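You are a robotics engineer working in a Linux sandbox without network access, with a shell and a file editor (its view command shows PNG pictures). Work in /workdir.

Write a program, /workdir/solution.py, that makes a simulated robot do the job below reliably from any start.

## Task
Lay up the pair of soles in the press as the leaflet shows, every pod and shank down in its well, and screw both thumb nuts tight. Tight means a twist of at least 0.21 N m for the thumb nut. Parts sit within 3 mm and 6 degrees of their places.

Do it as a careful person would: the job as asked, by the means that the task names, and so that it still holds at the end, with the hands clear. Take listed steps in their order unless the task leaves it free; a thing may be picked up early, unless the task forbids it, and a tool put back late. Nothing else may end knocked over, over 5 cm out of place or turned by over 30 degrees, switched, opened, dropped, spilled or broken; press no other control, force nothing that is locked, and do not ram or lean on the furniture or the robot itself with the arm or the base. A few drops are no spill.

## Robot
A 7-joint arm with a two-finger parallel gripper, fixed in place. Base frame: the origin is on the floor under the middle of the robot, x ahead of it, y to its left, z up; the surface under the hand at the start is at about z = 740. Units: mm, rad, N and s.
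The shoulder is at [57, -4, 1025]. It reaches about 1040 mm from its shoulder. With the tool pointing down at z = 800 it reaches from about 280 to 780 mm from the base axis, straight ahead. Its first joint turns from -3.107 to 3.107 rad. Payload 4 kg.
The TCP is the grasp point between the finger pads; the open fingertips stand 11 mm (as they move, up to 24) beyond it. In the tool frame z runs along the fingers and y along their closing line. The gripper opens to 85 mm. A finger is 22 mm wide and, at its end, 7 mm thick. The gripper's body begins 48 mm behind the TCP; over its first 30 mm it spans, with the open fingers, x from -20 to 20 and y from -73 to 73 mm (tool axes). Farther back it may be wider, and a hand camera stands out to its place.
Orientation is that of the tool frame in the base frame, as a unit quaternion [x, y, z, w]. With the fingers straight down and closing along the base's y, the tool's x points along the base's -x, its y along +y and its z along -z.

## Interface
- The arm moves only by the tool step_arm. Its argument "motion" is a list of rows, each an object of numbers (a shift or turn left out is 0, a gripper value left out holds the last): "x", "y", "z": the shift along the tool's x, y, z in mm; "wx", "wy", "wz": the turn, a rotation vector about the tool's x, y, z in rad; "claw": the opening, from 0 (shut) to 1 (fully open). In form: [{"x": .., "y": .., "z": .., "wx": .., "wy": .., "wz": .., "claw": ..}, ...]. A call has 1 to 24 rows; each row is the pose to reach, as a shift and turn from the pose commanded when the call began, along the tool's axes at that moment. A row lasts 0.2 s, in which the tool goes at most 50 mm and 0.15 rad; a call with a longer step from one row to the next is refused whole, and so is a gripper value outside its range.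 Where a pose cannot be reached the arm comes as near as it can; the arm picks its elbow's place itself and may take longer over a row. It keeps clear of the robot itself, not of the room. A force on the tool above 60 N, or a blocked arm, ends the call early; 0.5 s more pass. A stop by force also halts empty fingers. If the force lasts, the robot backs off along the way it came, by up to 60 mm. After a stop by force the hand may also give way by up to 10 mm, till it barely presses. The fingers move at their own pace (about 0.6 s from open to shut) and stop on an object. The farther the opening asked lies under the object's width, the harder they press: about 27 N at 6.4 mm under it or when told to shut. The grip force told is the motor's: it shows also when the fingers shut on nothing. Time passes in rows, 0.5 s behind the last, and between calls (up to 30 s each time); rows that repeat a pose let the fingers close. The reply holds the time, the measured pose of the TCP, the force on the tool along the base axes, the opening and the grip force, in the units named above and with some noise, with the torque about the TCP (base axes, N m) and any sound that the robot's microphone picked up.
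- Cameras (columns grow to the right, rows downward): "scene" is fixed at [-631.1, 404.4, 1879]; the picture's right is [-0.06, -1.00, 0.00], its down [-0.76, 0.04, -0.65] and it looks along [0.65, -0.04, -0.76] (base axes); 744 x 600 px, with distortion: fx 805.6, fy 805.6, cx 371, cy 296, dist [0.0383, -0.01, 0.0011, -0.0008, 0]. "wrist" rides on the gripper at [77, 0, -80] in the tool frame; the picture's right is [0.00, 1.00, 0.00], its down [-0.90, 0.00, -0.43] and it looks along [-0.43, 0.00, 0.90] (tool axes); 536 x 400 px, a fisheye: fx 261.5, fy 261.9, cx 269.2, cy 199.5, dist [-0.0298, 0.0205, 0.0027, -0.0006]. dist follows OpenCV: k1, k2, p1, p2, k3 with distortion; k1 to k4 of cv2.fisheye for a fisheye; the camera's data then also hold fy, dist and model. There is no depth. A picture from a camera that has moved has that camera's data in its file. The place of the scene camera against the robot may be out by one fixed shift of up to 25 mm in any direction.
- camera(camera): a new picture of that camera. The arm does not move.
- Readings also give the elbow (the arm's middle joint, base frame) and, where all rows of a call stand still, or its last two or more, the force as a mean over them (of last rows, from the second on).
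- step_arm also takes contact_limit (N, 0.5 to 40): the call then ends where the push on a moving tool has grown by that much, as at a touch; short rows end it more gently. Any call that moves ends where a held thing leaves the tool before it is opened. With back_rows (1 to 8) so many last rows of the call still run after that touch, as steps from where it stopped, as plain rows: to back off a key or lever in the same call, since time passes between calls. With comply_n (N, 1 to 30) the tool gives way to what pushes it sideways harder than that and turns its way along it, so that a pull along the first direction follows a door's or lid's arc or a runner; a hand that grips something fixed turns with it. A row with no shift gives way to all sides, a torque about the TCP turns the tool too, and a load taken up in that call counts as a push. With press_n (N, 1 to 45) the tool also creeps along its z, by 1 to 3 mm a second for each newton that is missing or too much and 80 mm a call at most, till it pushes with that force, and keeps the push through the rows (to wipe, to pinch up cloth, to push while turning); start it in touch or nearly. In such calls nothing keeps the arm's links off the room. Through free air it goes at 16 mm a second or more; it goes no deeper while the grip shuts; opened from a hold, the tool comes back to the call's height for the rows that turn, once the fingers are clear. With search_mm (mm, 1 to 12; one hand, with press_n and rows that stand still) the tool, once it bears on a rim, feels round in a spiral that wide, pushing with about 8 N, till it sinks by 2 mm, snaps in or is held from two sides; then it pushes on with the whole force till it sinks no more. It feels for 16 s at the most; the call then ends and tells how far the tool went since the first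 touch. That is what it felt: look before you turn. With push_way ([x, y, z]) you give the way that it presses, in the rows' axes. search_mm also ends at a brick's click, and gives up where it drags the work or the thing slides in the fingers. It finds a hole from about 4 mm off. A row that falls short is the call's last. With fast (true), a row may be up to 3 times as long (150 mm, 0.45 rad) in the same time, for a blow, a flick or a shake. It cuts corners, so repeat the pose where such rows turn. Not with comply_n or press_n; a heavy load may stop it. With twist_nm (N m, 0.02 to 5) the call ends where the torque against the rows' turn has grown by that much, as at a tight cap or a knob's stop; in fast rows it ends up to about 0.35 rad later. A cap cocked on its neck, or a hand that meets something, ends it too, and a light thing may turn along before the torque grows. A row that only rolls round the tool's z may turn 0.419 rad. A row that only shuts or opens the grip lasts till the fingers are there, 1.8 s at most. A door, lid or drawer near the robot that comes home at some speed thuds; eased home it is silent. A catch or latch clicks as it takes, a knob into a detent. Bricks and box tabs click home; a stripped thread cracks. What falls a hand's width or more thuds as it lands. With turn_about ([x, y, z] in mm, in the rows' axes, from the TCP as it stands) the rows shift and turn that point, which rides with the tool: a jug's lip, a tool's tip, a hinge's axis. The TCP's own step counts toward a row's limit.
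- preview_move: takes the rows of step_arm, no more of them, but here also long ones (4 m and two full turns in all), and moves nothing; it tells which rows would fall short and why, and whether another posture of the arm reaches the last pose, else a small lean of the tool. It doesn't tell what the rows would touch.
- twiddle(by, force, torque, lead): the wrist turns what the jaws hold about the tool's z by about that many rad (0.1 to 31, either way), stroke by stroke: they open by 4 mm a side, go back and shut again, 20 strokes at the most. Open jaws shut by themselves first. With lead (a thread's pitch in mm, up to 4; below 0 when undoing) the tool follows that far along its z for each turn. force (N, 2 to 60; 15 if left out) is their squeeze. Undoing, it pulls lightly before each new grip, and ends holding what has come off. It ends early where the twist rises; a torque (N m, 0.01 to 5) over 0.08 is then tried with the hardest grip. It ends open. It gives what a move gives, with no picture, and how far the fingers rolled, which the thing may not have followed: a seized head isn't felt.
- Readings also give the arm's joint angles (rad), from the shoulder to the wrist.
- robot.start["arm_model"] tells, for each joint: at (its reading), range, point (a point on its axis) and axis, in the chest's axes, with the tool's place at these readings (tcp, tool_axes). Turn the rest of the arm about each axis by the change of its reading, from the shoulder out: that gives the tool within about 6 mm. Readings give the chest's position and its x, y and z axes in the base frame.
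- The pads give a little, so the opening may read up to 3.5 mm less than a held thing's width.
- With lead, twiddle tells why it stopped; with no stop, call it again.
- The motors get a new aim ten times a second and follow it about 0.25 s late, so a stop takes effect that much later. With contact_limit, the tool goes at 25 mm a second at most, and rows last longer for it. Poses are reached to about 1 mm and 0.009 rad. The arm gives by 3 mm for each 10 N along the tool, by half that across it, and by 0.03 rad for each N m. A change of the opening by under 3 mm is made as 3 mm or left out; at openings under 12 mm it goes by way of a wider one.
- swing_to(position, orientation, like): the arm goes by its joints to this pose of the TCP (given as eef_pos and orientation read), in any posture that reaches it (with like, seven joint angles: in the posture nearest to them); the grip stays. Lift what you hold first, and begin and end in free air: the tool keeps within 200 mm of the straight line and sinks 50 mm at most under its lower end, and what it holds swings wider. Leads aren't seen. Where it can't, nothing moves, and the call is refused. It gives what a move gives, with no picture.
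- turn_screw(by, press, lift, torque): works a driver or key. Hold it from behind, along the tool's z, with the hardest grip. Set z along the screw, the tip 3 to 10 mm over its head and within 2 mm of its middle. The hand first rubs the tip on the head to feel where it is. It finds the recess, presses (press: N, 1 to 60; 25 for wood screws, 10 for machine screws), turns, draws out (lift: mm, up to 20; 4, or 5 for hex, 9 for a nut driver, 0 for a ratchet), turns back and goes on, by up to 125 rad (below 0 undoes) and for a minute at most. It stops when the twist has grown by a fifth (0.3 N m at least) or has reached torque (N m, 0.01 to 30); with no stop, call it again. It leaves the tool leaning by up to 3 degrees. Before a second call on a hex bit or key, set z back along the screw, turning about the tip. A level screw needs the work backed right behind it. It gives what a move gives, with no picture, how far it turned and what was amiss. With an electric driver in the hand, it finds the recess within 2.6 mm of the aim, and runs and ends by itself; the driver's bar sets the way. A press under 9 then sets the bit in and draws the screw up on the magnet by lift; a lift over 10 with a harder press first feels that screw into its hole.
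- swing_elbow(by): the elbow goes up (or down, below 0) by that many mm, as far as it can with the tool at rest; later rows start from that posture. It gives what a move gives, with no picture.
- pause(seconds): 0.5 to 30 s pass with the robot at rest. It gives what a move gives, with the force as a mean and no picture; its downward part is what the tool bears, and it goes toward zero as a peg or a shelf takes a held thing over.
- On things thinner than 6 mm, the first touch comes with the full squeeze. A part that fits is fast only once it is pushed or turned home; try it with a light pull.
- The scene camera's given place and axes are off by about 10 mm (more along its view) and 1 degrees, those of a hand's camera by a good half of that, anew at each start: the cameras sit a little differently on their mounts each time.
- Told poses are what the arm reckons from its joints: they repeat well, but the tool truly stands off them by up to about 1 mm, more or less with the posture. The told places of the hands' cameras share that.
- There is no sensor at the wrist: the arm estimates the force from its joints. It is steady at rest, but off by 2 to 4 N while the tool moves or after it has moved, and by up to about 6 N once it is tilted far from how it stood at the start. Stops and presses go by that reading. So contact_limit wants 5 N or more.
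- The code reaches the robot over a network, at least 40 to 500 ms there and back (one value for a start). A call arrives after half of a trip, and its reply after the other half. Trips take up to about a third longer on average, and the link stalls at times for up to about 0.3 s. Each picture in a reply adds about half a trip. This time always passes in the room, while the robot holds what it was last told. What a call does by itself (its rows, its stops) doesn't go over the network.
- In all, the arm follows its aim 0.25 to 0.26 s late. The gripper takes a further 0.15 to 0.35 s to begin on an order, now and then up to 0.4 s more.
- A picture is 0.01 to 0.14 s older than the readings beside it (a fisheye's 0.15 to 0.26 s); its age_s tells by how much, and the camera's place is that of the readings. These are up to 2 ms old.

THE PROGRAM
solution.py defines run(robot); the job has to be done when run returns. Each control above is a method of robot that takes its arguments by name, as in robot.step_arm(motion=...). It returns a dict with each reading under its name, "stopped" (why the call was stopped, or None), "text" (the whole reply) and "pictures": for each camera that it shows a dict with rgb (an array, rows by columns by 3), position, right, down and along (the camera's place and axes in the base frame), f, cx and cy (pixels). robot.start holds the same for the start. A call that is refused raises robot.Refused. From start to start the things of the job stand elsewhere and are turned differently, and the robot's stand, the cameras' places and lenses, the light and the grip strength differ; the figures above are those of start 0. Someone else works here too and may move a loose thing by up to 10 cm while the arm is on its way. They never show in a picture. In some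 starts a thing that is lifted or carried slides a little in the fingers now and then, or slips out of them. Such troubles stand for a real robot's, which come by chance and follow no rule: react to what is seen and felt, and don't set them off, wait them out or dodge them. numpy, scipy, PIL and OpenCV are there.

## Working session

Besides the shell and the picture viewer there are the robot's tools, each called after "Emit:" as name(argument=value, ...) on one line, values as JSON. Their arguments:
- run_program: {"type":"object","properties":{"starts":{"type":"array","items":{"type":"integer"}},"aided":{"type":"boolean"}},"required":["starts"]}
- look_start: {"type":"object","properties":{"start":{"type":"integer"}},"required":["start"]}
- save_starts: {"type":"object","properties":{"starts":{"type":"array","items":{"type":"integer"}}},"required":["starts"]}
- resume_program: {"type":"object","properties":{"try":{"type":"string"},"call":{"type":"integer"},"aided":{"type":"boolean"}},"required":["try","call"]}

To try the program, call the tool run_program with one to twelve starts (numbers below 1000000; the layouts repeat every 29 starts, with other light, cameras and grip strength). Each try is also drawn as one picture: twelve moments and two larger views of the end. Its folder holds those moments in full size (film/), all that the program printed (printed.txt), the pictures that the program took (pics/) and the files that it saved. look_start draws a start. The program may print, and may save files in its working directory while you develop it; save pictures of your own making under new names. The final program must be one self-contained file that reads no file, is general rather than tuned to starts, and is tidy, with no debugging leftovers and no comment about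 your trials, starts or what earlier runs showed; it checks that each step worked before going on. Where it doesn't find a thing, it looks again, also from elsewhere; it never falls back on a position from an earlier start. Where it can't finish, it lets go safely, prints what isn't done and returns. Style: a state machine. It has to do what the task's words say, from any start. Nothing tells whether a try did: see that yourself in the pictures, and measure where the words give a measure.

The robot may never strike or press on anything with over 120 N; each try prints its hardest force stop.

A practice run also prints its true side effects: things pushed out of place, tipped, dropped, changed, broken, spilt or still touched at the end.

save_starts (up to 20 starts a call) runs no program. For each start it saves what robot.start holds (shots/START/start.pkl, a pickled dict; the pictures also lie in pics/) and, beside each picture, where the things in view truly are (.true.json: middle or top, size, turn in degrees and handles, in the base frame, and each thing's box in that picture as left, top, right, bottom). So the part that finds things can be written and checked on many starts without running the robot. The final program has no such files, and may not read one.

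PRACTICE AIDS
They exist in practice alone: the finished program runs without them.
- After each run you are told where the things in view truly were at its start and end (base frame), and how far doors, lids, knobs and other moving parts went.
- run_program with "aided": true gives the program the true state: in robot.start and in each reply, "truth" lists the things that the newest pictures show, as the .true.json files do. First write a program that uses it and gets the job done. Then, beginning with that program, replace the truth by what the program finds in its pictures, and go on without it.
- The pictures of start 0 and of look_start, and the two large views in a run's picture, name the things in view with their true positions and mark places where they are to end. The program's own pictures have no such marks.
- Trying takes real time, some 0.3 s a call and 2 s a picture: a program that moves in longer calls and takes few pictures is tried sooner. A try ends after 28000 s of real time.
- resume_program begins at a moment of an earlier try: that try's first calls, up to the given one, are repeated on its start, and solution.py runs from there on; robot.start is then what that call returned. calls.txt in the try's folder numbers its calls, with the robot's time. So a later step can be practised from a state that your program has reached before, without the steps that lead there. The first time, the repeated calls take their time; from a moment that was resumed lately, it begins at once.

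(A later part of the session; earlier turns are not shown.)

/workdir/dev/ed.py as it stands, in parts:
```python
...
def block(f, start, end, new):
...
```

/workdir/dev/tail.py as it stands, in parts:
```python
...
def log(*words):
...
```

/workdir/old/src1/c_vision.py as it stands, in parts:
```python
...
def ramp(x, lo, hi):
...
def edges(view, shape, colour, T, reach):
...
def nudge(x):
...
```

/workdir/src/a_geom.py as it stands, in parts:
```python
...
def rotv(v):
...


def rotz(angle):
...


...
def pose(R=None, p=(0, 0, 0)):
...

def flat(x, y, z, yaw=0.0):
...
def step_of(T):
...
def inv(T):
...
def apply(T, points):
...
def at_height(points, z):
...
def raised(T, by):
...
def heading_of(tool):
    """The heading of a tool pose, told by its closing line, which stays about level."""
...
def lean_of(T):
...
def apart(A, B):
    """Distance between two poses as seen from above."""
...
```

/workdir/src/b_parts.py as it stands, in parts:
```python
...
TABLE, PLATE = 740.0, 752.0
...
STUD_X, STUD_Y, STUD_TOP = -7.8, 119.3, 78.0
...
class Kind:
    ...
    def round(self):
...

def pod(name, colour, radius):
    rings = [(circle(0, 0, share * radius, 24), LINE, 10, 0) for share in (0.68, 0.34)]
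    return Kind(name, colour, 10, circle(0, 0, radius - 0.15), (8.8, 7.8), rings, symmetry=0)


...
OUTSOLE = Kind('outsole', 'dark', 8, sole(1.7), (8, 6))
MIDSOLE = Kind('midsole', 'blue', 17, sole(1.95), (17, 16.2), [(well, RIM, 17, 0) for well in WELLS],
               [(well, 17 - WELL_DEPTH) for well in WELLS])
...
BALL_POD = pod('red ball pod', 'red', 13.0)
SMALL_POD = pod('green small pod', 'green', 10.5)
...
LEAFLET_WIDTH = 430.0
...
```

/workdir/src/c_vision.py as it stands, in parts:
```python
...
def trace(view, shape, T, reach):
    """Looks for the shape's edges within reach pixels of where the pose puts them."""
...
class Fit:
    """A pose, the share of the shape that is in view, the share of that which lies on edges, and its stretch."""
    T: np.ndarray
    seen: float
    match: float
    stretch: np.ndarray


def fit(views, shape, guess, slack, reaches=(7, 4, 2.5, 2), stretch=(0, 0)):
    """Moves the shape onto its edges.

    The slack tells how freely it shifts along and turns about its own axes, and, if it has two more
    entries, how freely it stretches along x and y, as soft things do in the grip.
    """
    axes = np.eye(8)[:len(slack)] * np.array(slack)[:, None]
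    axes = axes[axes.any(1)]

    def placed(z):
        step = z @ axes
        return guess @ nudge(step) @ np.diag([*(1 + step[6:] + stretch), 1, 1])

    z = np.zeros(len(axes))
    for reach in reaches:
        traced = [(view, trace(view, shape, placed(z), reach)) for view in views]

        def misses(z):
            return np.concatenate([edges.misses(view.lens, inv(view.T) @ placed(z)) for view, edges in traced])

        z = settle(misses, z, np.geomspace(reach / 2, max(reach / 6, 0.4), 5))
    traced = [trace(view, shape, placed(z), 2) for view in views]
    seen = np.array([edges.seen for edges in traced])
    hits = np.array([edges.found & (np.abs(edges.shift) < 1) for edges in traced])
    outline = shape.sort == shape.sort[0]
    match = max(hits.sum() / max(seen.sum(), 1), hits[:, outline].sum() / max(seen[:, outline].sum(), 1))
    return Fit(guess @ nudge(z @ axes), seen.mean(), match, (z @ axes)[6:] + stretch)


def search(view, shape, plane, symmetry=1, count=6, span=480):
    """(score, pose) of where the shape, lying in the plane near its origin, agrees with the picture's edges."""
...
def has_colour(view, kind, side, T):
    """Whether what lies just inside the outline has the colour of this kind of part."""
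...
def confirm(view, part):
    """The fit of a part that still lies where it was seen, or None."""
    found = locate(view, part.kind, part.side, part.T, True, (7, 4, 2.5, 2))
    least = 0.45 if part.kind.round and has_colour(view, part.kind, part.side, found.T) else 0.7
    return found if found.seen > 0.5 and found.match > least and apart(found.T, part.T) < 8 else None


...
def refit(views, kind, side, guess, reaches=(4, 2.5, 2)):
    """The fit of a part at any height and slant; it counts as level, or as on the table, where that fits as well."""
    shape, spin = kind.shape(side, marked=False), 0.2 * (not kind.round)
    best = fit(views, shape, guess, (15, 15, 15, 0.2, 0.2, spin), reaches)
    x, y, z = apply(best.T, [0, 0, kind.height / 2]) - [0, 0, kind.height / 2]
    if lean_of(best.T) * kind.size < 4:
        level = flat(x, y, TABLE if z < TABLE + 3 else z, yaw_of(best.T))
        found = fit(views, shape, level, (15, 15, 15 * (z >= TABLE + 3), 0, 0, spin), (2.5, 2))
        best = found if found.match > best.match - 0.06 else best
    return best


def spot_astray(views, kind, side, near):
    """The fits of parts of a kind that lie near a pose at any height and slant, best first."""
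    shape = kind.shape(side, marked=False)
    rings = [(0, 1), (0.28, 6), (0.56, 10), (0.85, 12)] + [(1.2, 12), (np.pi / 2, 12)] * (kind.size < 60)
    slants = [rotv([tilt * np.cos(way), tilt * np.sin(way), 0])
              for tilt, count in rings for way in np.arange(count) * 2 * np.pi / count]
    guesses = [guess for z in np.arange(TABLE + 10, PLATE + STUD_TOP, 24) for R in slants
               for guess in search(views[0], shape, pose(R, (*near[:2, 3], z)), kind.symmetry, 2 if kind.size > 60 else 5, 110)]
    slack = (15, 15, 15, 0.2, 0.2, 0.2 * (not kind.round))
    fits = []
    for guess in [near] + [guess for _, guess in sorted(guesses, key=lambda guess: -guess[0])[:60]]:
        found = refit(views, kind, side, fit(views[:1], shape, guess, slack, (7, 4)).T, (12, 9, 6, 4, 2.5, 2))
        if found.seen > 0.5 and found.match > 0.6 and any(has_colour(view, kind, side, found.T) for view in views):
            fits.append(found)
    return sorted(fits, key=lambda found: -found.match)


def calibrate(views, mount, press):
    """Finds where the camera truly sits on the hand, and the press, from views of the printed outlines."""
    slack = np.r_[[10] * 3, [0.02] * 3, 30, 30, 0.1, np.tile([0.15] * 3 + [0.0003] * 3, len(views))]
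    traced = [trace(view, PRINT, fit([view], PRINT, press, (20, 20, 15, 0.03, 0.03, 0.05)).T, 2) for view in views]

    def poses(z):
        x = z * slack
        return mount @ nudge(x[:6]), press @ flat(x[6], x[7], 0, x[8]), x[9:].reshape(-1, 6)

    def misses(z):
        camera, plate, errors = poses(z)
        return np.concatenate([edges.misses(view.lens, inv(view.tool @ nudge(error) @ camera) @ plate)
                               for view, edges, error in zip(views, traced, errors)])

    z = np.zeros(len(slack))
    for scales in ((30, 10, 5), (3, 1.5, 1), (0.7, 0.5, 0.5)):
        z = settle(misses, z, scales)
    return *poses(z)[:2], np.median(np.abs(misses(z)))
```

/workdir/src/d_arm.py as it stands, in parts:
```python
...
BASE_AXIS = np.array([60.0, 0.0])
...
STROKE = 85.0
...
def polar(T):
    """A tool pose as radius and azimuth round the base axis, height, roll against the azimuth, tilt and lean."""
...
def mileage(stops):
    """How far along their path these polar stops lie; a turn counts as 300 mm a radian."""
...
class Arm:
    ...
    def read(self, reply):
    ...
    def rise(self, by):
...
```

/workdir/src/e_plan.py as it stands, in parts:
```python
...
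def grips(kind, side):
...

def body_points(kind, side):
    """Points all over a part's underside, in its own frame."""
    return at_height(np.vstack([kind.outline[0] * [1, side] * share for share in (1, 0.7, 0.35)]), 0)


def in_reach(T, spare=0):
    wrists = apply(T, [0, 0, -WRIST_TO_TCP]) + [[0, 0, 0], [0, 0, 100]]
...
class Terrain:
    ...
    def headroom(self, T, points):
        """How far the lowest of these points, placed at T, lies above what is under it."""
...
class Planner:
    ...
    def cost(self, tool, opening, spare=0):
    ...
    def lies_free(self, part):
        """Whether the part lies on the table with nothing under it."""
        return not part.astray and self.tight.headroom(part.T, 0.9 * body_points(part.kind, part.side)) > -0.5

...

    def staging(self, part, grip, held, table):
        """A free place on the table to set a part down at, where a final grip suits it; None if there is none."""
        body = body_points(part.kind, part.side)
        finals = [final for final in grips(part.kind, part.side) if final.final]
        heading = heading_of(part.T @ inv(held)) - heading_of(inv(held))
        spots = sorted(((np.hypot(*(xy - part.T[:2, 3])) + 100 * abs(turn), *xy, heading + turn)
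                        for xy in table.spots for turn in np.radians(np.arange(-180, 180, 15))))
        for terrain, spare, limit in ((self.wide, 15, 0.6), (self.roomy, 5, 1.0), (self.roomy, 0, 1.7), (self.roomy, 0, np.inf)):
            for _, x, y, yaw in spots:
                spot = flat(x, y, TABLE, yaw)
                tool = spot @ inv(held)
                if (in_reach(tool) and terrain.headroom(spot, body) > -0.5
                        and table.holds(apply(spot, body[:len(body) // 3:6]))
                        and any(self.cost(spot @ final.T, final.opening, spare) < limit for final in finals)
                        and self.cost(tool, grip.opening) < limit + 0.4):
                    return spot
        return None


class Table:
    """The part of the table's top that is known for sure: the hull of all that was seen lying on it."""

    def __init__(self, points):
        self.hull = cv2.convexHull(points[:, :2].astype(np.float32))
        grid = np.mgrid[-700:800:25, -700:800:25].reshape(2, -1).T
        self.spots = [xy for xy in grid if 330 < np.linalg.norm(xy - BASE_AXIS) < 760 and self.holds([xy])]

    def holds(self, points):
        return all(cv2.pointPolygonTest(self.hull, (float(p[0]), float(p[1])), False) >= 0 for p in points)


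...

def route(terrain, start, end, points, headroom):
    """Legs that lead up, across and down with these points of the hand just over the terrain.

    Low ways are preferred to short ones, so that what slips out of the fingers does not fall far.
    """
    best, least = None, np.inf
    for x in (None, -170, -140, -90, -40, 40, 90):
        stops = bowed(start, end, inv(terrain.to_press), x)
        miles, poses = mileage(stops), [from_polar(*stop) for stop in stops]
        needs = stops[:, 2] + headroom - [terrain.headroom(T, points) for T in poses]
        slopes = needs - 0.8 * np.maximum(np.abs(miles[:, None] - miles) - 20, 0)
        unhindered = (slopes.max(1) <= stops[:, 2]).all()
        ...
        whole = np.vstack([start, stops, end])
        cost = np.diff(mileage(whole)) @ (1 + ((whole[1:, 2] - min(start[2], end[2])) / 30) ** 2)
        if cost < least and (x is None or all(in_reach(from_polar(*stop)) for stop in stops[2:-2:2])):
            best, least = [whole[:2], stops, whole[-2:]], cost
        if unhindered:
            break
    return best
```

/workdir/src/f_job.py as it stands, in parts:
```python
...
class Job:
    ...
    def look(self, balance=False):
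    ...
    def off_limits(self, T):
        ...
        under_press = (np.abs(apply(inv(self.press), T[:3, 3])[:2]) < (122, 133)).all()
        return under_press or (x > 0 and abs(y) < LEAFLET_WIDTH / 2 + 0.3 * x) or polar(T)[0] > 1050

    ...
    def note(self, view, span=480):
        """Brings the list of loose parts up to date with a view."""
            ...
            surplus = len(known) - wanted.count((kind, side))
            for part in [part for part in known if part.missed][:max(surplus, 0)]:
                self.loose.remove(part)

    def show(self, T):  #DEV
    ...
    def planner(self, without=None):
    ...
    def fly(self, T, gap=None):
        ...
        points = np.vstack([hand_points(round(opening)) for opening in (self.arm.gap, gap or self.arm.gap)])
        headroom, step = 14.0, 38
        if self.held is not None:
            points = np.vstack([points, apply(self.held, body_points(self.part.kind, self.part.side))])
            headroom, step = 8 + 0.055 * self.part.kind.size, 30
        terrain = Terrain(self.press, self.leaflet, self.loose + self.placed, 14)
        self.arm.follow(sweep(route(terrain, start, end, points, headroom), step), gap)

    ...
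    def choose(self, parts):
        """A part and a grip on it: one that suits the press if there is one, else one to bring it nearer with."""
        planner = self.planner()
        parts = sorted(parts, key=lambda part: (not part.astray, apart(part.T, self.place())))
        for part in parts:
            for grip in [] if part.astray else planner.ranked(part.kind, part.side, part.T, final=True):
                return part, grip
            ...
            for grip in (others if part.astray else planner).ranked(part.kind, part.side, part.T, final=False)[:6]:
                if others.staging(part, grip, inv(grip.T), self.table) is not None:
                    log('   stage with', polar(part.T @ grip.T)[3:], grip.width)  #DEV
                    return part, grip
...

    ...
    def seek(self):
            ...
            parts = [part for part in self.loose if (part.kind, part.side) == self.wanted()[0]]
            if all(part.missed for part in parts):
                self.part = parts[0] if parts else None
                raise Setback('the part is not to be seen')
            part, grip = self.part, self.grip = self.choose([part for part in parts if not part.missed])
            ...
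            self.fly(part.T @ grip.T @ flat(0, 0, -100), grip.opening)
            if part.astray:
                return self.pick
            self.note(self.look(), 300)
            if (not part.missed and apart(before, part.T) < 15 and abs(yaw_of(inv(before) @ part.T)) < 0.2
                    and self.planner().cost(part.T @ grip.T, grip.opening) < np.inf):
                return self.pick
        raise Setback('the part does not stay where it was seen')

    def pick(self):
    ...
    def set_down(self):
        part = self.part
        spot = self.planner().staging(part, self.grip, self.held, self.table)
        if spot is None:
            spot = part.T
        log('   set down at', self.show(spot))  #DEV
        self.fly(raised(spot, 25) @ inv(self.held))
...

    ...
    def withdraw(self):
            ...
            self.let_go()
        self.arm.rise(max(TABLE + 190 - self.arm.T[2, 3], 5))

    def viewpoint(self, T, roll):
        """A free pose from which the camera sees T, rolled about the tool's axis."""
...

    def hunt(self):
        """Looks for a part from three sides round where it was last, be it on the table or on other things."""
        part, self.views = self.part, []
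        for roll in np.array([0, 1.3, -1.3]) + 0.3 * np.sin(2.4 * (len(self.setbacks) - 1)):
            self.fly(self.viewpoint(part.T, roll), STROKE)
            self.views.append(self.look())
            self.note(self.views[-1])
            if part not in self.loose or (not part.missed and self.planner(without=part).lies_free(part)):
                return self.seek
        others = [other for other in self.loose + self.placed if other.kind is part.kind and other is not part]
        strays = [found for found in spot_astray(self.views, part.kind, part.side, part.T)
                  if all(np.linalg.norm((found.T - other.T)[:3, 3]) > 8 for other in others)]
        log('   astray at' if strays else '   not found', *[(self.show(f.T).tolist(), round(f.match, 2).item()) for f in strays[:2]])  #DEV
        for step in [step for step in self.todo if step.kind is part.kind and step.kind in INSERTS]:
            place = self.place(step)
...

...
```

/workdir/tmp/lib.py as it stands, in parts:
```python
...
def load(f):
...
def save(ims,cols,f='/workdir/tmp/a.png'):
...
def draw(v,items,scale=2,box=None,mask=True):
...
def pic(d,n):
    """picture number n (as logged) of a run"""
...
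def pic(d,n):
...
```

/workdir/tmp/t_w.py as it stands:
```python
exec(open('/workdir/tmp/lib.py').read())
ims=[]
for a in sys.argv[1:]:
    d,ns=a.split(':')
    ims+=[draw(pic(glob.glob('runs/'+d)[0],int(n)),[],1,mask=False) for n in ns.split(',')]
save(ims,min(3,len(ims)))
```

View /workdir/tmp/a.png

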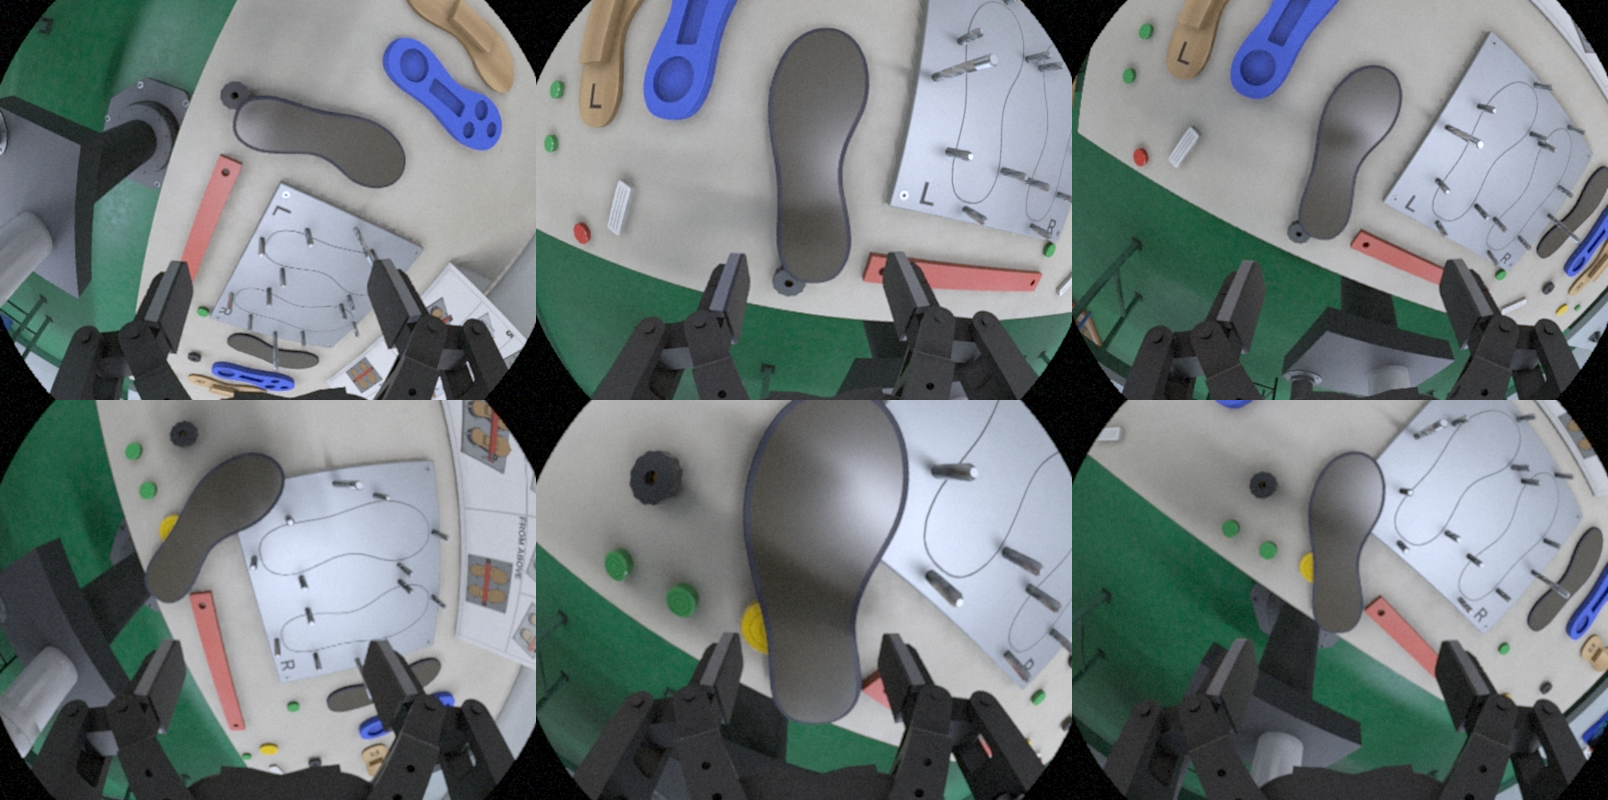

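```bash
cd /workdir && grep -n "" runs/027_start19/log.txt | sed -n '/12[0-9] == red/,$p' | cut -d: -f2- | grep -v "in hand\|goal cost\|midsole \[" | cut -c1-140 | tail -80; cat runs/027_start19/printed.txt | cut -c1-200
```

```text
139    tamp -0.24
140 == green small pod (left) [-134.4  163.1  -12.     0.     0.    -0.1] r 416.23
142    confirm [-134.7  163.   -12.     0.     0.    -0.1] (array([-1.346e+02,  1.632e+02, -1.200e+01,  0.000e+00,  0.000e+00,
       -1.000e-01]), np.float64(1.0))
143    shut 20.8 22.8 moved [-0.35  0.83  0.  ] 0.83 1. [-0.11  0.11] J [ 0.79 -0.08]
143 !! setback in carry DROP 26/36
143    lost at [-47.5  74.7  41.9   0.    0.1 -41.3] 34.4
144    missed green small pod [-47.5  74.7 -12.    0.    0.  -41.3]
145    missed green small pod [-47.5  74.7 -12.    0.    0.  -41.3]
146    missed green small pod [-47.5  74.7 -12.    0.    0.  -41.3]
146    not found
159 missing [('green small pod', 1), ('green small pod', 1), ('green small pod', 1), ('green small pod', 1)] 9
159 == green small pod (left) [-152.   241.4  -12.     0.     0.    -0.1] r 446.69
160    missed green small pod [-47.5  74.7 -12.    0.    0.  -41.3]
161    confirm [-152.3  241.8  -12.     0.     0.    -0.1] (array([-1.518e+02,  2.416e+02, -1.200e+01,  0.000e+00,  0.000e+00,
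       -1.000e-01]), np.float64(1.0))
162    shut 20.4 22.2 moved [0.02 0.28 0.  ] 0.83 1. [0.17 0.58] J [ 1.06 -0.87]
163    seat 6.62 [-0.06  0.03  6.62 -0.15  0.1  -0.09] [-3.8  2.7  2.1]
163    tamp -0.14
164 == green small pod (right) [-139.1 -324.   -12.     0.     0.    -0.1] r 452.22
166    confirm [-138.9 -323.7  -12.     0.     0.    -0.1] (array([-1.390e+02, -3.244e+02, -1.200e+01,  0.000e+00,  0.000e+00,
       -1.000e-01]), np.float64(1.0))
167    shut 20.8 23.5 moved [-0.04 -0.31  0.  ] 0.87 0.96 [-0.12 -2.27] J [ 0.91 -0.96]
167 !! setback in carry DROP 13/32
167    lost at [  82.2 -267.8   -0.3   -0.1    0.3  -15.2] 34.8
168    missed green small pod [  82.2 -267.8  -12.     0.     0.   -15.2]
168    new green small pod [  40.5 -304.4  -12.     0.     0.    -0.1] 1. 2
168 == green small pod (right) [  40.5 -304.4  -12.     0.     0.    -0.1] r 595.03
170    confirm [  40.  -304.6  -12.     0.     0.    -0.1] (array([ 3.980e+01, -3.049e+02, -1.200e+01,  0.000e+00,  0.000e+00,
       -1.000e-01]), np.float64(1.0))
171    shut 20.4 23.6 moved [ 0.04 -0.77  0.  ] 0.85 0.96 [-0.3  -1.83] J [ 1.19 -0.66]
172    seat 7.13 [ 0.41  0.07  7.13 -0.1  -0.08  0.06] [-0.9  2.2  0. ]
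172    tamp 0.06
173 == green small pod (left) [-218.9 -421.7  -12.     0.     0.    -0.1] r 467.07
175    confirm [-219.  -422.   -12.     0.     0.    -0.1] (array([-2.195e+02, -4.223e+02, -1.200e+01,  0.000e+00,  0.000e+00,
       -1.000e-01]), np.float64(1.0))
176    shut 20.8 22.7 moved [ 0.87 -0.37  0.  ] 0.86 0.96 [-0.07 -1.44] J [ 0.89 -0.87]
176 !! setback in carry DROP 23/28
176    lost at [ 77.1 -13.4  43.2  -0.2   0.2 -33.3] 34.4
177    missed green small pod [ 77.1 -13.4 -12.    0.    0.  -33.3]
178    missed green small pod [ 77.1 -13.4 -12.    0.    0.  -33.3]
179    missed green small pod [-47.5  74.7 -12.    0.    0.  -41.3]
179    missed green small pod [ 77.1 -13.4 -12.    0.    0.  -33.3]
179    astray at ([63.7, -125.8, 1.5, -3.0, 37.8, 0.1], 1.0) ([63.3, -126.1, 1.7, -5.7, 42.6, 2.1], 1.0)
179    stage with [ 0.17  0.04 -0.04] 20.7
179 == green small pod (left) [  63.7 -125.8    1.5   -3.    37.8    0.1] r 564.42
180    confirm [  63.6 -126.     1.2   -1.4   37.     0.2] (array([  63.5, -126.4,    1.3,   -1.4,   37. ,    0.2]), np.float64(1.0))
181    shut 20.8 23.3 moved [ 0.36 -0.08  0.  ] 0.83 0.73 [-0.13 -0.46] J [ 1.13 -0.54]
181    set down at [  94.9 -170.5  -12.     0.     0.     0.9]
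182 == green small pod (left) [  94.9 -170.5  -12.     0.     0.     0.9] r 603.1
184    confirm [  96.9 -169.3  -12.     0.     0.    -0.1] (array([ 9.690e+01, -1.696e+02, -1.200e+01,  0.000e+00,  0.000e+00,
       -1.000e-01]), np.float64(1.0))
185    shut 20.8 23.1 moved [-0.04 -0.21  0.  ] 0.83 1. [-0.42 -0.81] J [ 1.2  -1.13]
186    seat 7.28 [ 0.52  0.26  7.28 -0.05 -0.07 -0.07] [0.2 0.6 2.8]
186    tamp 0.26
187 !! setback in seek the part is not to be seen
188    missed green small pod [-47.5  74.7 -12.    0.    0.  -41.3]
189    missed green small pod [-47.5  74.7 -12.    0.    0.  -41.3]
190    missed green small pod [-47.5  74.7 -12.    0.    0.  -41.3]
190    not found
203 missing [('green small pod', 1)] 6
203 !! setback in seek the part is not to be seen
204    missed green small pod [-47.5  74.7 -12.    0.    0.  -41.3]
205    missed green small pod [-47.5  74.7 -12.    0.    0.  -41.3]
206    missed green small pod [-47.5  74.7 -12.    0.    0.  -41.3]
206    not found
219 missing [('green small pod', 1)] 6
219 !! setback in seek the part is not to be seen
220    missed green small pod [-47.5  74.7 -12.    0.    0.  -41.3]
221    missed green small pod [-47.5  74.7 -12.    0.    0.  -41.3]
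222    missed green small pod [-47.5  74.7 -12.    0.    0.  -41.3]
222    not found
235 missing [('green small pod', 1)] 6
235 !! setback in seek the part is not to be seen
236    missed green small pod [-47.5  74.7 -12.    0.    0.  -41.3]
237    missed green small pod [-47.5  74.7 -12.    0.    0.  -41.3]
238    missed green small pod [-47.5  74.7 -12.    0.    0.  -41.3]
238    not found
251 missing [('green small pod', 1)] 6
251 !! setback in seek the part is not to be seen
Stopped, as the part is not to be seen. Not done: green small pod (right), press board (left), press board (right), bar, thumb nut (left), thumb nut (right), tightening the nuts.
```

```bash
cd /workdir && python tmp/t_w.py 027_start19:144,145,146,188,189,190
```

```text
(no output)
```

View /workdir/tmp/a.png

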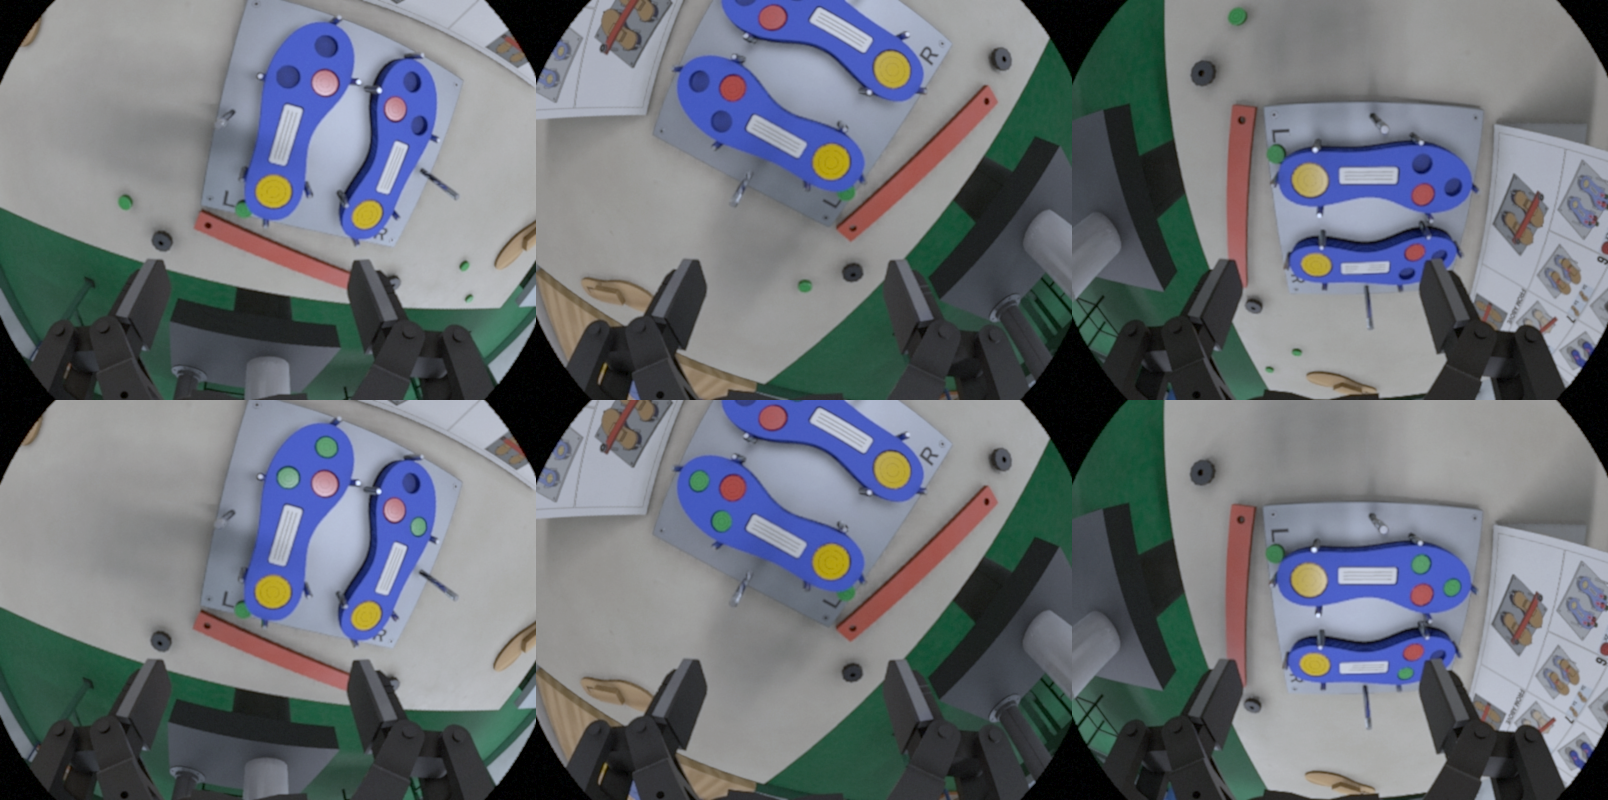

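```bash
cd /workdir && for f in runs/0[12]*/log.txt; do awk -v f=$(echo $f | cut -d/ -f2) '/==/{s=$0} /setback.*left the tool/{w=1; r=$0} /lost at/{ if(w){print f, substr(s,5,75), "->", substr($0,8,70), substr(r,16,32)}; w=0}' $f; done | cut -c1-210; grep -h "in hand" runs/022*/log.txt runs/021*/log.txt | awk '{print}' | wc -l
```

```text
021_start0 == green small pod (left) [-199.6  517.9  -12.     0.     0.   -44.7] r 663 -> lost at [-134.2  467.1   44.    -0.3   -0.    54. ] 13.5 in carry stopped in row 9: the h
022_start0 == shank (left) [-129.6  423.   -12.     0.     0.    62.2] r 630.96 -> lost at [-12.2  70.6  92.3   0.3  -0.1   1.4] 11.2 in carry stopped in row 20: the 
022_start0 == green small pod (left) [-186.4  412.3  -12.     0.     0.   -44.9] r 585 -> lost at [ 65.3 101.2  42.    0.   -0.    5.7] 13.2 in carry stopped in row 19: the 
022_start13 == outsole (right) [ -48.  -204.5  -12.     0.     0.    -5.7] r 499.27 -> lost at [ -46.3 -201.4   92.2   -0.1    0.2   -4.2] 45.1 in carry stopped in row 7: the h
022_start13 == green small pod (right) [-141.8 -455.7  -12.     0.     0.    -0.2] r 50 -> lost at [ 43.  -72.6  48.1   0.1  -0.2  44.9] 12.7 in carry stopped in row 22: the 
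022_start13 == green small pod (left) [-52.  330.2 -12.    0.    0.   -0.2] r 682.44 -> lost at [ 42.5 175.1  44.5  -0.   -0.3  27.5] 13.7 in carry stopped in row 12: the 
022_start8 == midsole (right) [ 49.7 269.9 -12.    0.    0.  -62.6] r 684.63 -> lost at [ 58.7 134.9  98.2  -0.1  -0.1 -37.3] 45.2 in carry stopped in row 12: the 
027_start12 == outsole (left) [-18.5 211.3 -12.    0.    0.   -6.3] r 584.85 -> lost at [-92.1  62.6  47.1   0.4   0.2   2.4] 45.2 in carry stopped in row 17: the 
327
```

```bash
cd /workdir && python - <<'E'
from dev.ed import *
sub('src/c_vision.py',
'''    traced = [trace(view, shape, placed(z), 2) for view in views]
    seen = np.array([edges.seen for edges in traced])
    hits = np.array([edges.found & (np.abs(edges.shift) < 1) for edges in traced])
    outline = shape.sort == shape.sort[0]
    match = max(hits.sum() / max(seen.sum(), 1), hits[:, outline].sum() / max(seen[:, outline].sum(), 1))
    return Fit(guess @ nudge(z @ axes), seen.mean(), match, (z @ axes)[6:] + stretch)
''',
'''    return Fit(guess @ nudge(z @ axes), *grade(views, shape, placed(z)), (z @ axes)[6:] + stretch)
''',
'''def fit(views, shape, guess, slack''',
'''def grade(views, shape, T):
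    """The share of the shape that is in view, and the share of that which lies on edges."""
    traced = [trace(view, shape, T, 2) for view in views]
    seen = np.array([edges.seen for edges in traced])
    hits = np.array([edges.found & (np.abs(edges.shift) < 1) for edges in traced])
    outline = shape.sort == shape.sort[0]
    return seen.mean(), max(hits.sum() / max(seen.sum(), 1), hits[:, outline].sum() / max(seen[:, outline].sum(), 1))


def fit(views, shape, guess, slack''',
'''    """A pose, the share of the shape that is in view, the share of that which lies on edges, and its stretch."""
''','',
'''    if lean_of(best.T) * kind.size < 4:
''','''    if lean_of(best.T) * kind.size < 10:
''')
block('src/c_vision.py','def spot_astray','def calibrate','''def spot_astray(views, kind, side, near, span):
    """The fits of parts of a kind that lie near a pose at any height and slant, best first."""
    shape, small = kind.shape(side, marked=False), kind.size < 60
    rings = [(0, 1), (0.28, 6), (0.56, 10), (0.85, 12)] + [(1.2, 12), (np.pi / 2, 12)] * small
    planes = [pose(rotv([tilt * np.cos(way), tilt * np.sin(way), 0]), (*near[:2, 3], z))
              for z in np.arange(TABLE + 10, PLATE + STUD_TOP, 24)
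              for tilt, count in rings for way in np.arange(count) * 2 * np.pi / count]
    slack, fits = (15, 15, 15, 0.2, 0.2, 0.2 * (not kind.round)), []
    for view in views:
        guesses = [guess for plane in planes for guess in search(view, shape, plane, kind.symmetry, 5 if small else 2, span)]
        for guess in [near] + [guess for _, guess in sorted(guesses, key=lambda guess: -guess[0])[:40]]:
            first = fit([view], shape, guess, slack, (7, 4))
            if first.match > 0.5 and has_colour(view, kind, side, first.T):
                fits.append(refit(views, kind, side, first.T, (12, 9, 6, 4, 2.5, 2)))
    fits = [found for found in fits if found.seen > 0.5 and found.match > 0.55 and found.T[2, 3] > TABLE - 4
            and any(has_colour(view, kind, side, found.T) for view in views)]
    return sorted(fits, key=lambda found: -found.match)


''')
E
cat > tmp/t11.py <<'E'
exec(open('/workdir/tmp/lib.py').read())
cases=[('027_start19',(144,145,146),SMALL_POD,1,(-47.5,74.7,0)),('027_start19',(177,178,179),SMALL_POD,1,(77,-13,0)),('027_start1',(103,104,105),BALL_POD,1,(48,39,0)),
 ('027_start18',(16,17,18),OUTSOLE,1,(-143,158,14)),('027_start12',(20,21,22),OUTSOLE,1,(-92,62,2)),('027_start7',(42,43,44),MIDSOLE,1,(-144,-98,-2)),('027_start7',(25,26,27),OUTSOLE,-1,(-136,-178,-3))]
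for d,ns,k,sd,(x,y,a) in cases:
    d='runs/'+d; c=np.load(d+'/calib.npz'); vs=[pic(d,n) for n in ns]; t=time.time()
    F=spot_astray(vs,k,sd,c['press']@flat(x,y,-12,np.radians(a)),130)
    print(d,k.name,round(time.time()-t,1),len(F))
    out=[]
    for f in F:
        if all(np.linalg.norm((f.T-o.T)[:3,3])>4 for o in out):
            out.append(f); T=inv(c['press'])@f.T
            print('   ',T[:3,3].round(1),Rotation.from_matrix(T[:3,:3]).as_euler('xyz',True).round(0),round(f.seen,2),round(f.match,2),[round(float(grade([v],k.shape(sd,False),f.T)[1]),2) for v in vs])
E
python tmp/t11.py
```

```text
runs/027_start19 green small pod 6.8 28
    [-112.3   82.2   -1. ] [ 0.  0. 12.] 1.0 0.76 [0.72, 0.61, 0.94]
runs/027_start19 green small pod 10.4 103
    [ 39.6 -75.1  21.1] [-23.  21.  -3.] 1.0 1.0 [1.0, 1.0, 1.0]
    [ 41.3 -71.3  21.4] [20.  4. -2.] 1.0 1.0 [1.0, 1.0, 1.0]
    [42.2 72.2 21.4] [-21.  -5.   2.] 1.0 1.0 [1.0, 1.0, 1.0]
    [  66.4 -125.7    0. ] [ 0.  0. -0.] 1.0 0.98 [1.0, 0.94, 1.0]
    [40.8 76.2 22.6] [30. 13.  6.] 1.0 0.89 [0.89, 0.78, 1.0]
runs/027_start1 red ball pod 9.6 92
    [82.8 62.6 26.2] [ 15.  -5. -46.] 1.0 0.95 [1.0, 0.89, 0.97]
runs/027_start18 outsole 17.6 72
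    [-96.9 200.9  -5.7] [ 1.  4. 10.] 1.0 0.99 [0.99, 0.98, 0.99]
runs/027_start12 outsole 18.2 55
    [-156.5  100.7   -3.2] [ 0.  0. 34.] 1.0 0.92 [0.9, 0.92, 0.93]
runs/027_start7 midsole 17.9 98
    [-153.9 -175.9   -3.7] [-26.   2. -16.] 1.0 0.79 [0.84, 0.88, 0.67]
    [-151.3 -172.9   -7.5] [  3.   3. -16.] 1.0 0.77 [0.8, 0.93, 0.57]
    [-155.  -175.    -8.5] [-16.   4. -16.] 1.0 0.74 [0.75, 0.74, 0.74]
runs/027_start7 outsole 15.2 46
    [ -57.1 -208.4  -11.4] [-10.   2.  -1.] 0.95 0.73 [0.89, 0.42, 0.89]
```

```bash
cd /workdir && cat > tmp/t12.py <<'E'
exec(open('/workdir/tmp/lib.py').read())
d='runs/027_start7'; c=np.load(d+'/calib.npz')
def P(x,y,z,*e): return c['press']@pose(Rotation.from_euler('xyz',e,True).as_matrix(),(x,y,z))
ims=[]
for n in (42,43,44): ims.append(draw(pic(d,n),[(MIDSOLE.shape(1),P(-151.3,-172.9,-7.5,3,3,-16))],1,mask=False))
for n in (25,26,27): ims.append(draw(pic(d,n),[(OUTSOLE.shape(-1),P(-57.1,-208.4,-11.4,-10,2,-1))],1,mask=False))
save(ims,3)
E
python tmp/t12.py
```

```text
(no output)
```

View /workdir/tmp/a.png

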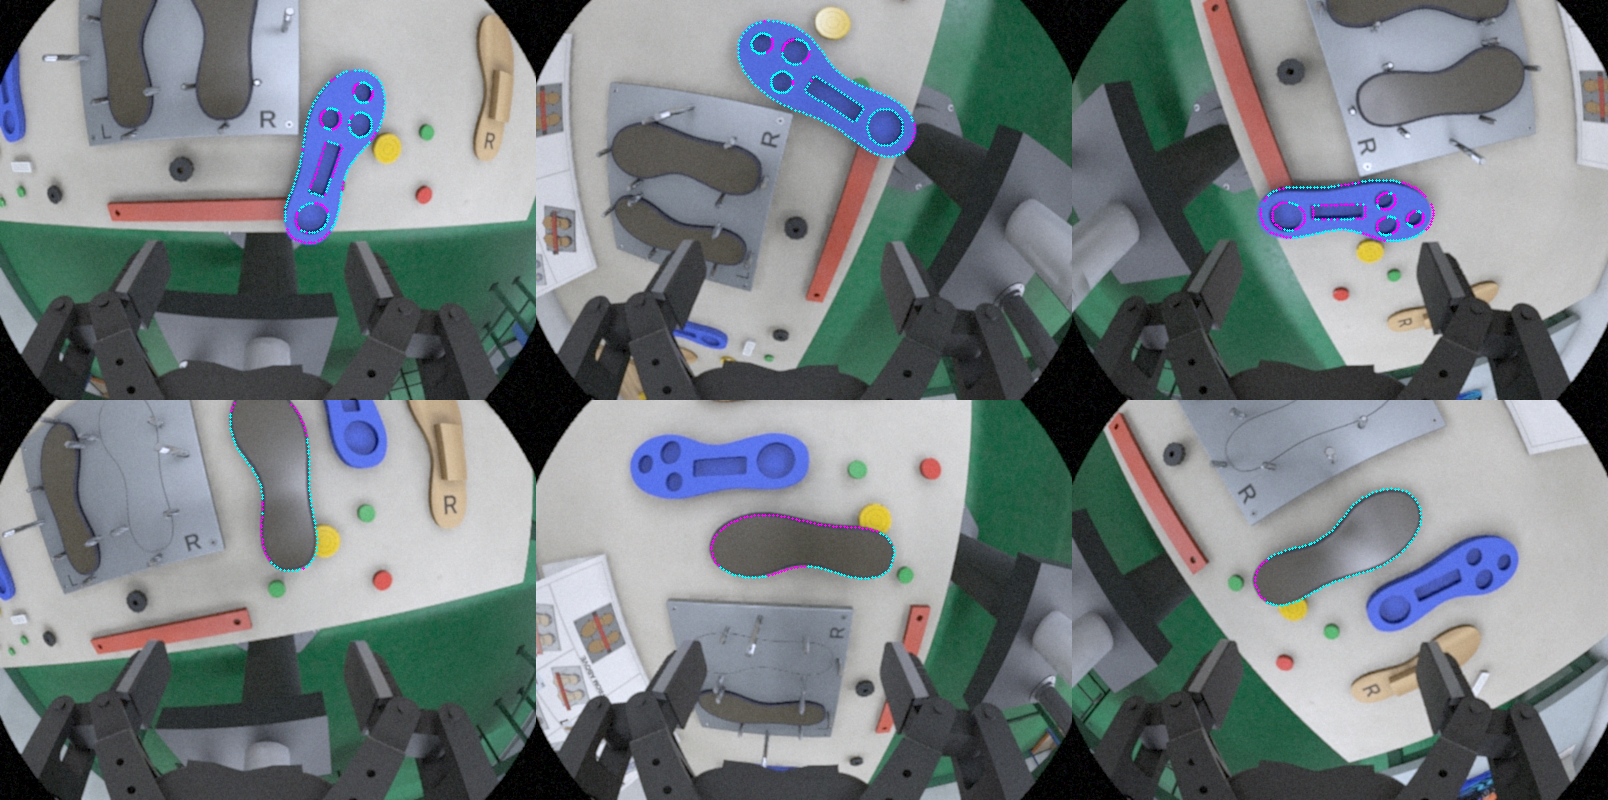

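```bash
cd /workdir && python - <<'E'
from dev.ed import *
sub('src/c_vision.py',
"    shape, spin = kind.shape(side, marked=False), 0.2 * (not kind.round)\n",
"    shape, spin = kind.shape(side, marked=kind.size > 60), 0.2 * (not kind.round)\n",
'''found.match > 0.55 and found.T[2, 3] > TABLE - 4
''','''found.match > 0.55
            and apply(found.T, body_points(kind, side))[:, 2].min() > TABLE - 4
''')
sub('src/e_plan.py','''def body_points(kind, side):
    """Points all over a part's underside, in its own frame."""
    return at_height(np.vstack([kind.outline[0] * [1, side] * share for share in (1, 0.7, 0.35)]), 0)


''','')
sub('src/b_parts.py','''def pod(name, colour, radius):''','''def body_points(kind, side):
    """Points all over a part's underside, in its own frame."""
    return at_height(np.vstack([kind.outline[0] * [1, side] * share for share in (1, 0.7, 0.35)]), 0)


def pod(name, colour, radius):''')
block('src/e_plan.py','    def staging(','class Table','''    def staging(self, part, grip, held, table, last=True):
        """A free place on the table to set a part down at; None if there is none.

        It is one where a final grip suits the part if this is to be the last halt, else one well nearer to the robot.
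        """
        body = body_points(part.kind, part.side)
        finals = [final for final in grips(part.kind, part.side) if final.final]
        heading = heading_of(part.T @ inv(held)) - heading_of(inv(held))
        spots = [(np.hypot(*(xy - part.T[:2, 3])) + 100 * abs(turn), *xy, heading + turn)
                 for xy in table.spots for turn in np.radians(np.arange(-180, 180, 15))]
        if not last:
            farthest = np.inf if part.astray else polar(part.T)[0] - 25
            spots = [(0.2 * cost + abs(radius - 500), x, y, yaw) for cost, x, y, yaw in spots
                     if (radius := np.hypot(*([x, y] - BASE_AXIS))) < farthest]
        for terrain, spare, limit in ((self.wide, 15, 0.6), (self.roomy, 5, 1.0), (self.roomy, 0, 1.7), (self.roomy, 0, np.inf)):
            for _, x, y, yaw in sorted(spots):
                spot = flat(x, y, TABLE, yaw)
                tool = spot @ inv(held)
                if (terrain.headroom(spot, body) > -0.5 and in_reach(tool)
                        and table.holds(apply(spot, body[:len(body) // 3:6]))
                        and (not last or any(self.cost(spot @ final.T, final.opening, spare) < limit for final in finals))
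                        and self.cost(tool, grip.opening) < limit + 0.4):
                    return spot
        return None


''')
sub('src/e_plan.py','''    def holds(self, points):
        return all(cv2.pointPolygonTest(self.hull, (float(p[0]), float(p[1])), False) >= 0 for p in points)
''','''    def inset(self, point):
        """How far inside the point lies."""
        return cv2.pointPolygonTest(self.hull, (float(point[0]), float(point[1])), True)

    def holds(self, points):
        return all(self.inset(point) >= 0 for point in points)
''',
'def route(terrain, start, end, points, headroom):','def route(terrain, start, end, points, headroom, table=None):',
'''    Low ways are preferred to short ones, so that what slips out of the fingers does not fall far.
''','''    Low ways well inside the table are preferred to short ones, so that what slips out of the fingers does not fall far.
''',
'''        cost = np.diff(mileage(whole)) @ (1 + ((whole[1:, 2] - min(start[2], end[2])) / 30) ** 2)
''','''        cost = np.diff(mileage(whole)) @ (1 + ((whole[1:, 2] - min(start[2], end[2])) / 30) ** 2)
        if table:
            cost += 8 * np.diff(miles) @ [1 - ramp(table.inset(T[:3, 3]), 0, 50) for T in poses[1:]]
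''',
'''        return not part.astray and self.tight.headroom(part.T, 0.9 * body_points(part.kind, part.side)) > -0.5''',
'''        return not part.astray and self.tight.headroom(part.T, 0.97 * body_points(part.kind, part.side)) > -0.5''')
sub('src/f_job.py',
"(x > 0 and abs(y) < LEAFLET_WIDTH / 2 + 0.3 * x)","(x > -15 and abs(y) < LEAFLET_WIDTH / 2 + 10 + 0.3 * x)",
"for part in [part for part in known if part.missed][:max(surplus, 0)]:","for part in [part for part in known if part.missed and part is not self.part][:max(surplus, 0)]:",
'''        headroom, step = 14.0, 38
''','''        headroom, step, table = 14.0, 38, None
''',
'''            headroom, step = 8 + 0.055 * self.part.kind.size, 30
''','''            headroom, step, table = 8 + 0.055 * self.part.kind.size, 30, self.table
''',
"route(terrain, start, end, points, headroom), step)","route(terrain, start, end, points, headroom, table), step)",
'''        for part in parts:
            for grip in [] if part.astray''','''        for last, part in product((True, False), parts):
            for grip in [] if part.astray''',
"if others.staging(part, grip, inv(grip.T), self.table) is not None:","if others.staging(part, grip, inv(grip.T), self.table, last) is not None:",
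"log('   stage with', polar(part.T @ grip.T)[3:], grip.width)","log('   stage with', polar(part.T @ grip.T)[3:], grip.width, last)",
'''            if all(part.missed for part in parts):
                self.part = parts[0] if parts else None
                raise''','''            self.part = min(parts, key=lambda part: (part.missed, not part.astray), default=None)
            if all(part.missed for part in parts):
                raise''',
'''        if part.astray:
            part.T = refit([*self.views, view], part.kind, part.side, part.T).T
        found = confirm(view, part)
        log('   confirm', self.show(part.T), found and (self.show(found.T), found.match))  #DEV
''','''        if part.astray:
            self.views.append(view)
            part.T = refit(self.views, part.kind, part.side, part.T).T
            if len(self.views) < 6 and np.linalg.norm(step_of(inv(tool) @ part.T @ grip.T) / ([6] * 3 + [0.1] * 3)) > 1:
                return self.seek
        found = confirm(view, part)
        log('   confirm', self.show(part.T), found and (self.show(found.T).tolist(), round(found.match, 2).item()))  #DEV
''',
'''        spot = self.planner().staging(part, self.grip, self.held, self.table)
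        if spot is None:
            spot = part.T
''','''        planner = self.planner()
        spots = (planner.staging(part, self.grip, self.held, self.table, last) for last in (True, False))
        spot = next((spot for spot in spots if spot is not None), part.T)
''',
'''        self.arm.rise(max(TABLE + 190 - self.arm.T[2, 3], 5))
''','''        rises = np.linspace(max(TABLE + 190 - self.arm.T[2, 3], 5), 5, 10)
        self.arm.rise(next((rise for rise in rises if in_reach(raised(self.arm.T, rise))), 5))
''')
sub('src/c_vision.py','''    least = 0.45 if part.kind.round and has_colour(view, part.kind, part.side, found.T) else 0.7
    return found if found.seen > 0.5 and''','''    least = 0.45 if (part.kind.round or part.astray) and has_colour(view, part.kind, part.side, found.T) else 0.7
    return found if found.seen > 0.4 and''')
block('src/f_job.py','    def hunt(self):','        log(\'   astray at','''    def hunt(self):
        """Looks for a part from three sides round where it was last, be it on the table or on other things."""
        part, self.views, repeats = self.part, [], max(len(self.setbacks) - 1, 0)
        aside = flat(*40 * min(repeats, 2) * rotz(2.4 * repeats)[:2, 0], 0)
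        for roll in np.array([0, 1.3, -1.3]) + 0.3 * np.sin(2.4 * repeats):
            self.fly(self.viewpoint(aside @ part.T, roll), STROKE)
            self.views.append(self.look())
            self.note(self.views[-1])
            if not repeats and not part.missed and self.planner(without=part).lies_free(part):
                return self.seek
        others = [other for other in self.loose + self.placed if other.kind is part.kind and other is not part]
        strays = [found for found in spot_astray(self.views, part.kind, part.side, part.T, 130 + 40 * min(repeats, 2))
                  if all(apart(found.T, other.T) > 8 for other in others)]
''')
E
sed -n '/def hunt/,/def revisit/p' src/f_job.py; python tmp/t11.py
```

```text
    def hunt(self):
        """Looks for a part from three sides round where it was last, be it on the table or on other things."""
        part, self.views, repeats = self.part, [], max(len(self.setbacks) - 1, 0)
        aside = flat(*40 * min(repeats, 2) * rotz(2.4 * repeats)[:2, 0], 0)
        for roll in np.array([0, 1.3, -1.3]) + 0.3 * np.sin(2.4 * repeats):
            self.fly(self.viewpoint(aside @ part.T, roll), STROKE)
            self.views.append(self.look())
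            self.note(self.views[-1])
            if not repeats and not part.missed and self.planner(without=part).lies_free(part):
                return self.seek
        others = [other for other in self.loose + self.placed if other.kind is part.kind and other is not part]
        strays = [found for found in spot_astray(self.views, part.kind, part.side, part.T, 130 + 40 * min(repeats, 2))
                  if all(apart(found.T, other.T) > 8 for other in others)]
        log('   astray at' if strays else '   not found', *[(self.show(f.T).tolist(), round(f.match, 2).item()) for f in strays[:2]])  #DEV
        for step in [step for step in self.todo if step.kind is part.kind and step.kind in INSERTS]:
            place = self.place(step)
            sunk = strays and np.linalg.norm((strays[0].T - place)[:3, 3]) < 8.5
            if sunk or (not strays and all(fills_well(view, part.kind, place) for view in self.views)):
                self.todo.remove(step)
                self.todo.insert(0, step)
                return self.revisit
        part.missed = not strays
        if not strays:
            return self.survey
        part.T = strays[0].T
        return self.seek

    def revisit(self):
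runs/027_start19 green small pod 7.7 28
    [-112.3   82.2   -1. ] [ 0.  0. 12.] 1.0 0.76 [0.72, 0.61, 0.94]
runs/027_start19 green small pod 11.5 103
    [ 39.6 -75.1  21.1] [-23.  21.  -3.] 1.0 1.0 [1.0, 1.0, 1.0]
    [ 41.3 -71.3  21.4] [20.  4. -2.] 1.0 1.0 [1.0, 1.0, 1.0]
    [42.2 72.2 21.4] [-21.  -5.   2.] 1.0 1.0 [1.0, 1.0, 1.0]
    [  66.4 -125.7    0. ] [ 0.  0. -0.] 1.0 0.98 [1.0, 0.94, 1.0]
    [40.8 76.2 22.6] [30. 13.  6.] 1.0 0.89 [0.89, 0.78, 1.0]
runs/027_start1 red ball pod 11.3 92
    [82.8 62.6 26.2] [ 15.  -5. -46.] 1.0 0.95 [1.0, 0.89, 0.97]
runs/027_start18 outsole 19.0 72
    [-96.9 200.9  -5.7] [ 1.  4. 10.] 1.0 0.99 [0.99, 0.98, 0.99]
runs/027_start12 outsole 18.6 55
    [-156.5  100.7   -3.2] [ 0.  0. 34.] 1.0 0.92 [0.9, 0.92, 0.93]
runs/027_start7 midsole 26.4 0
runs/027_start7 outsole 15.6 0
```

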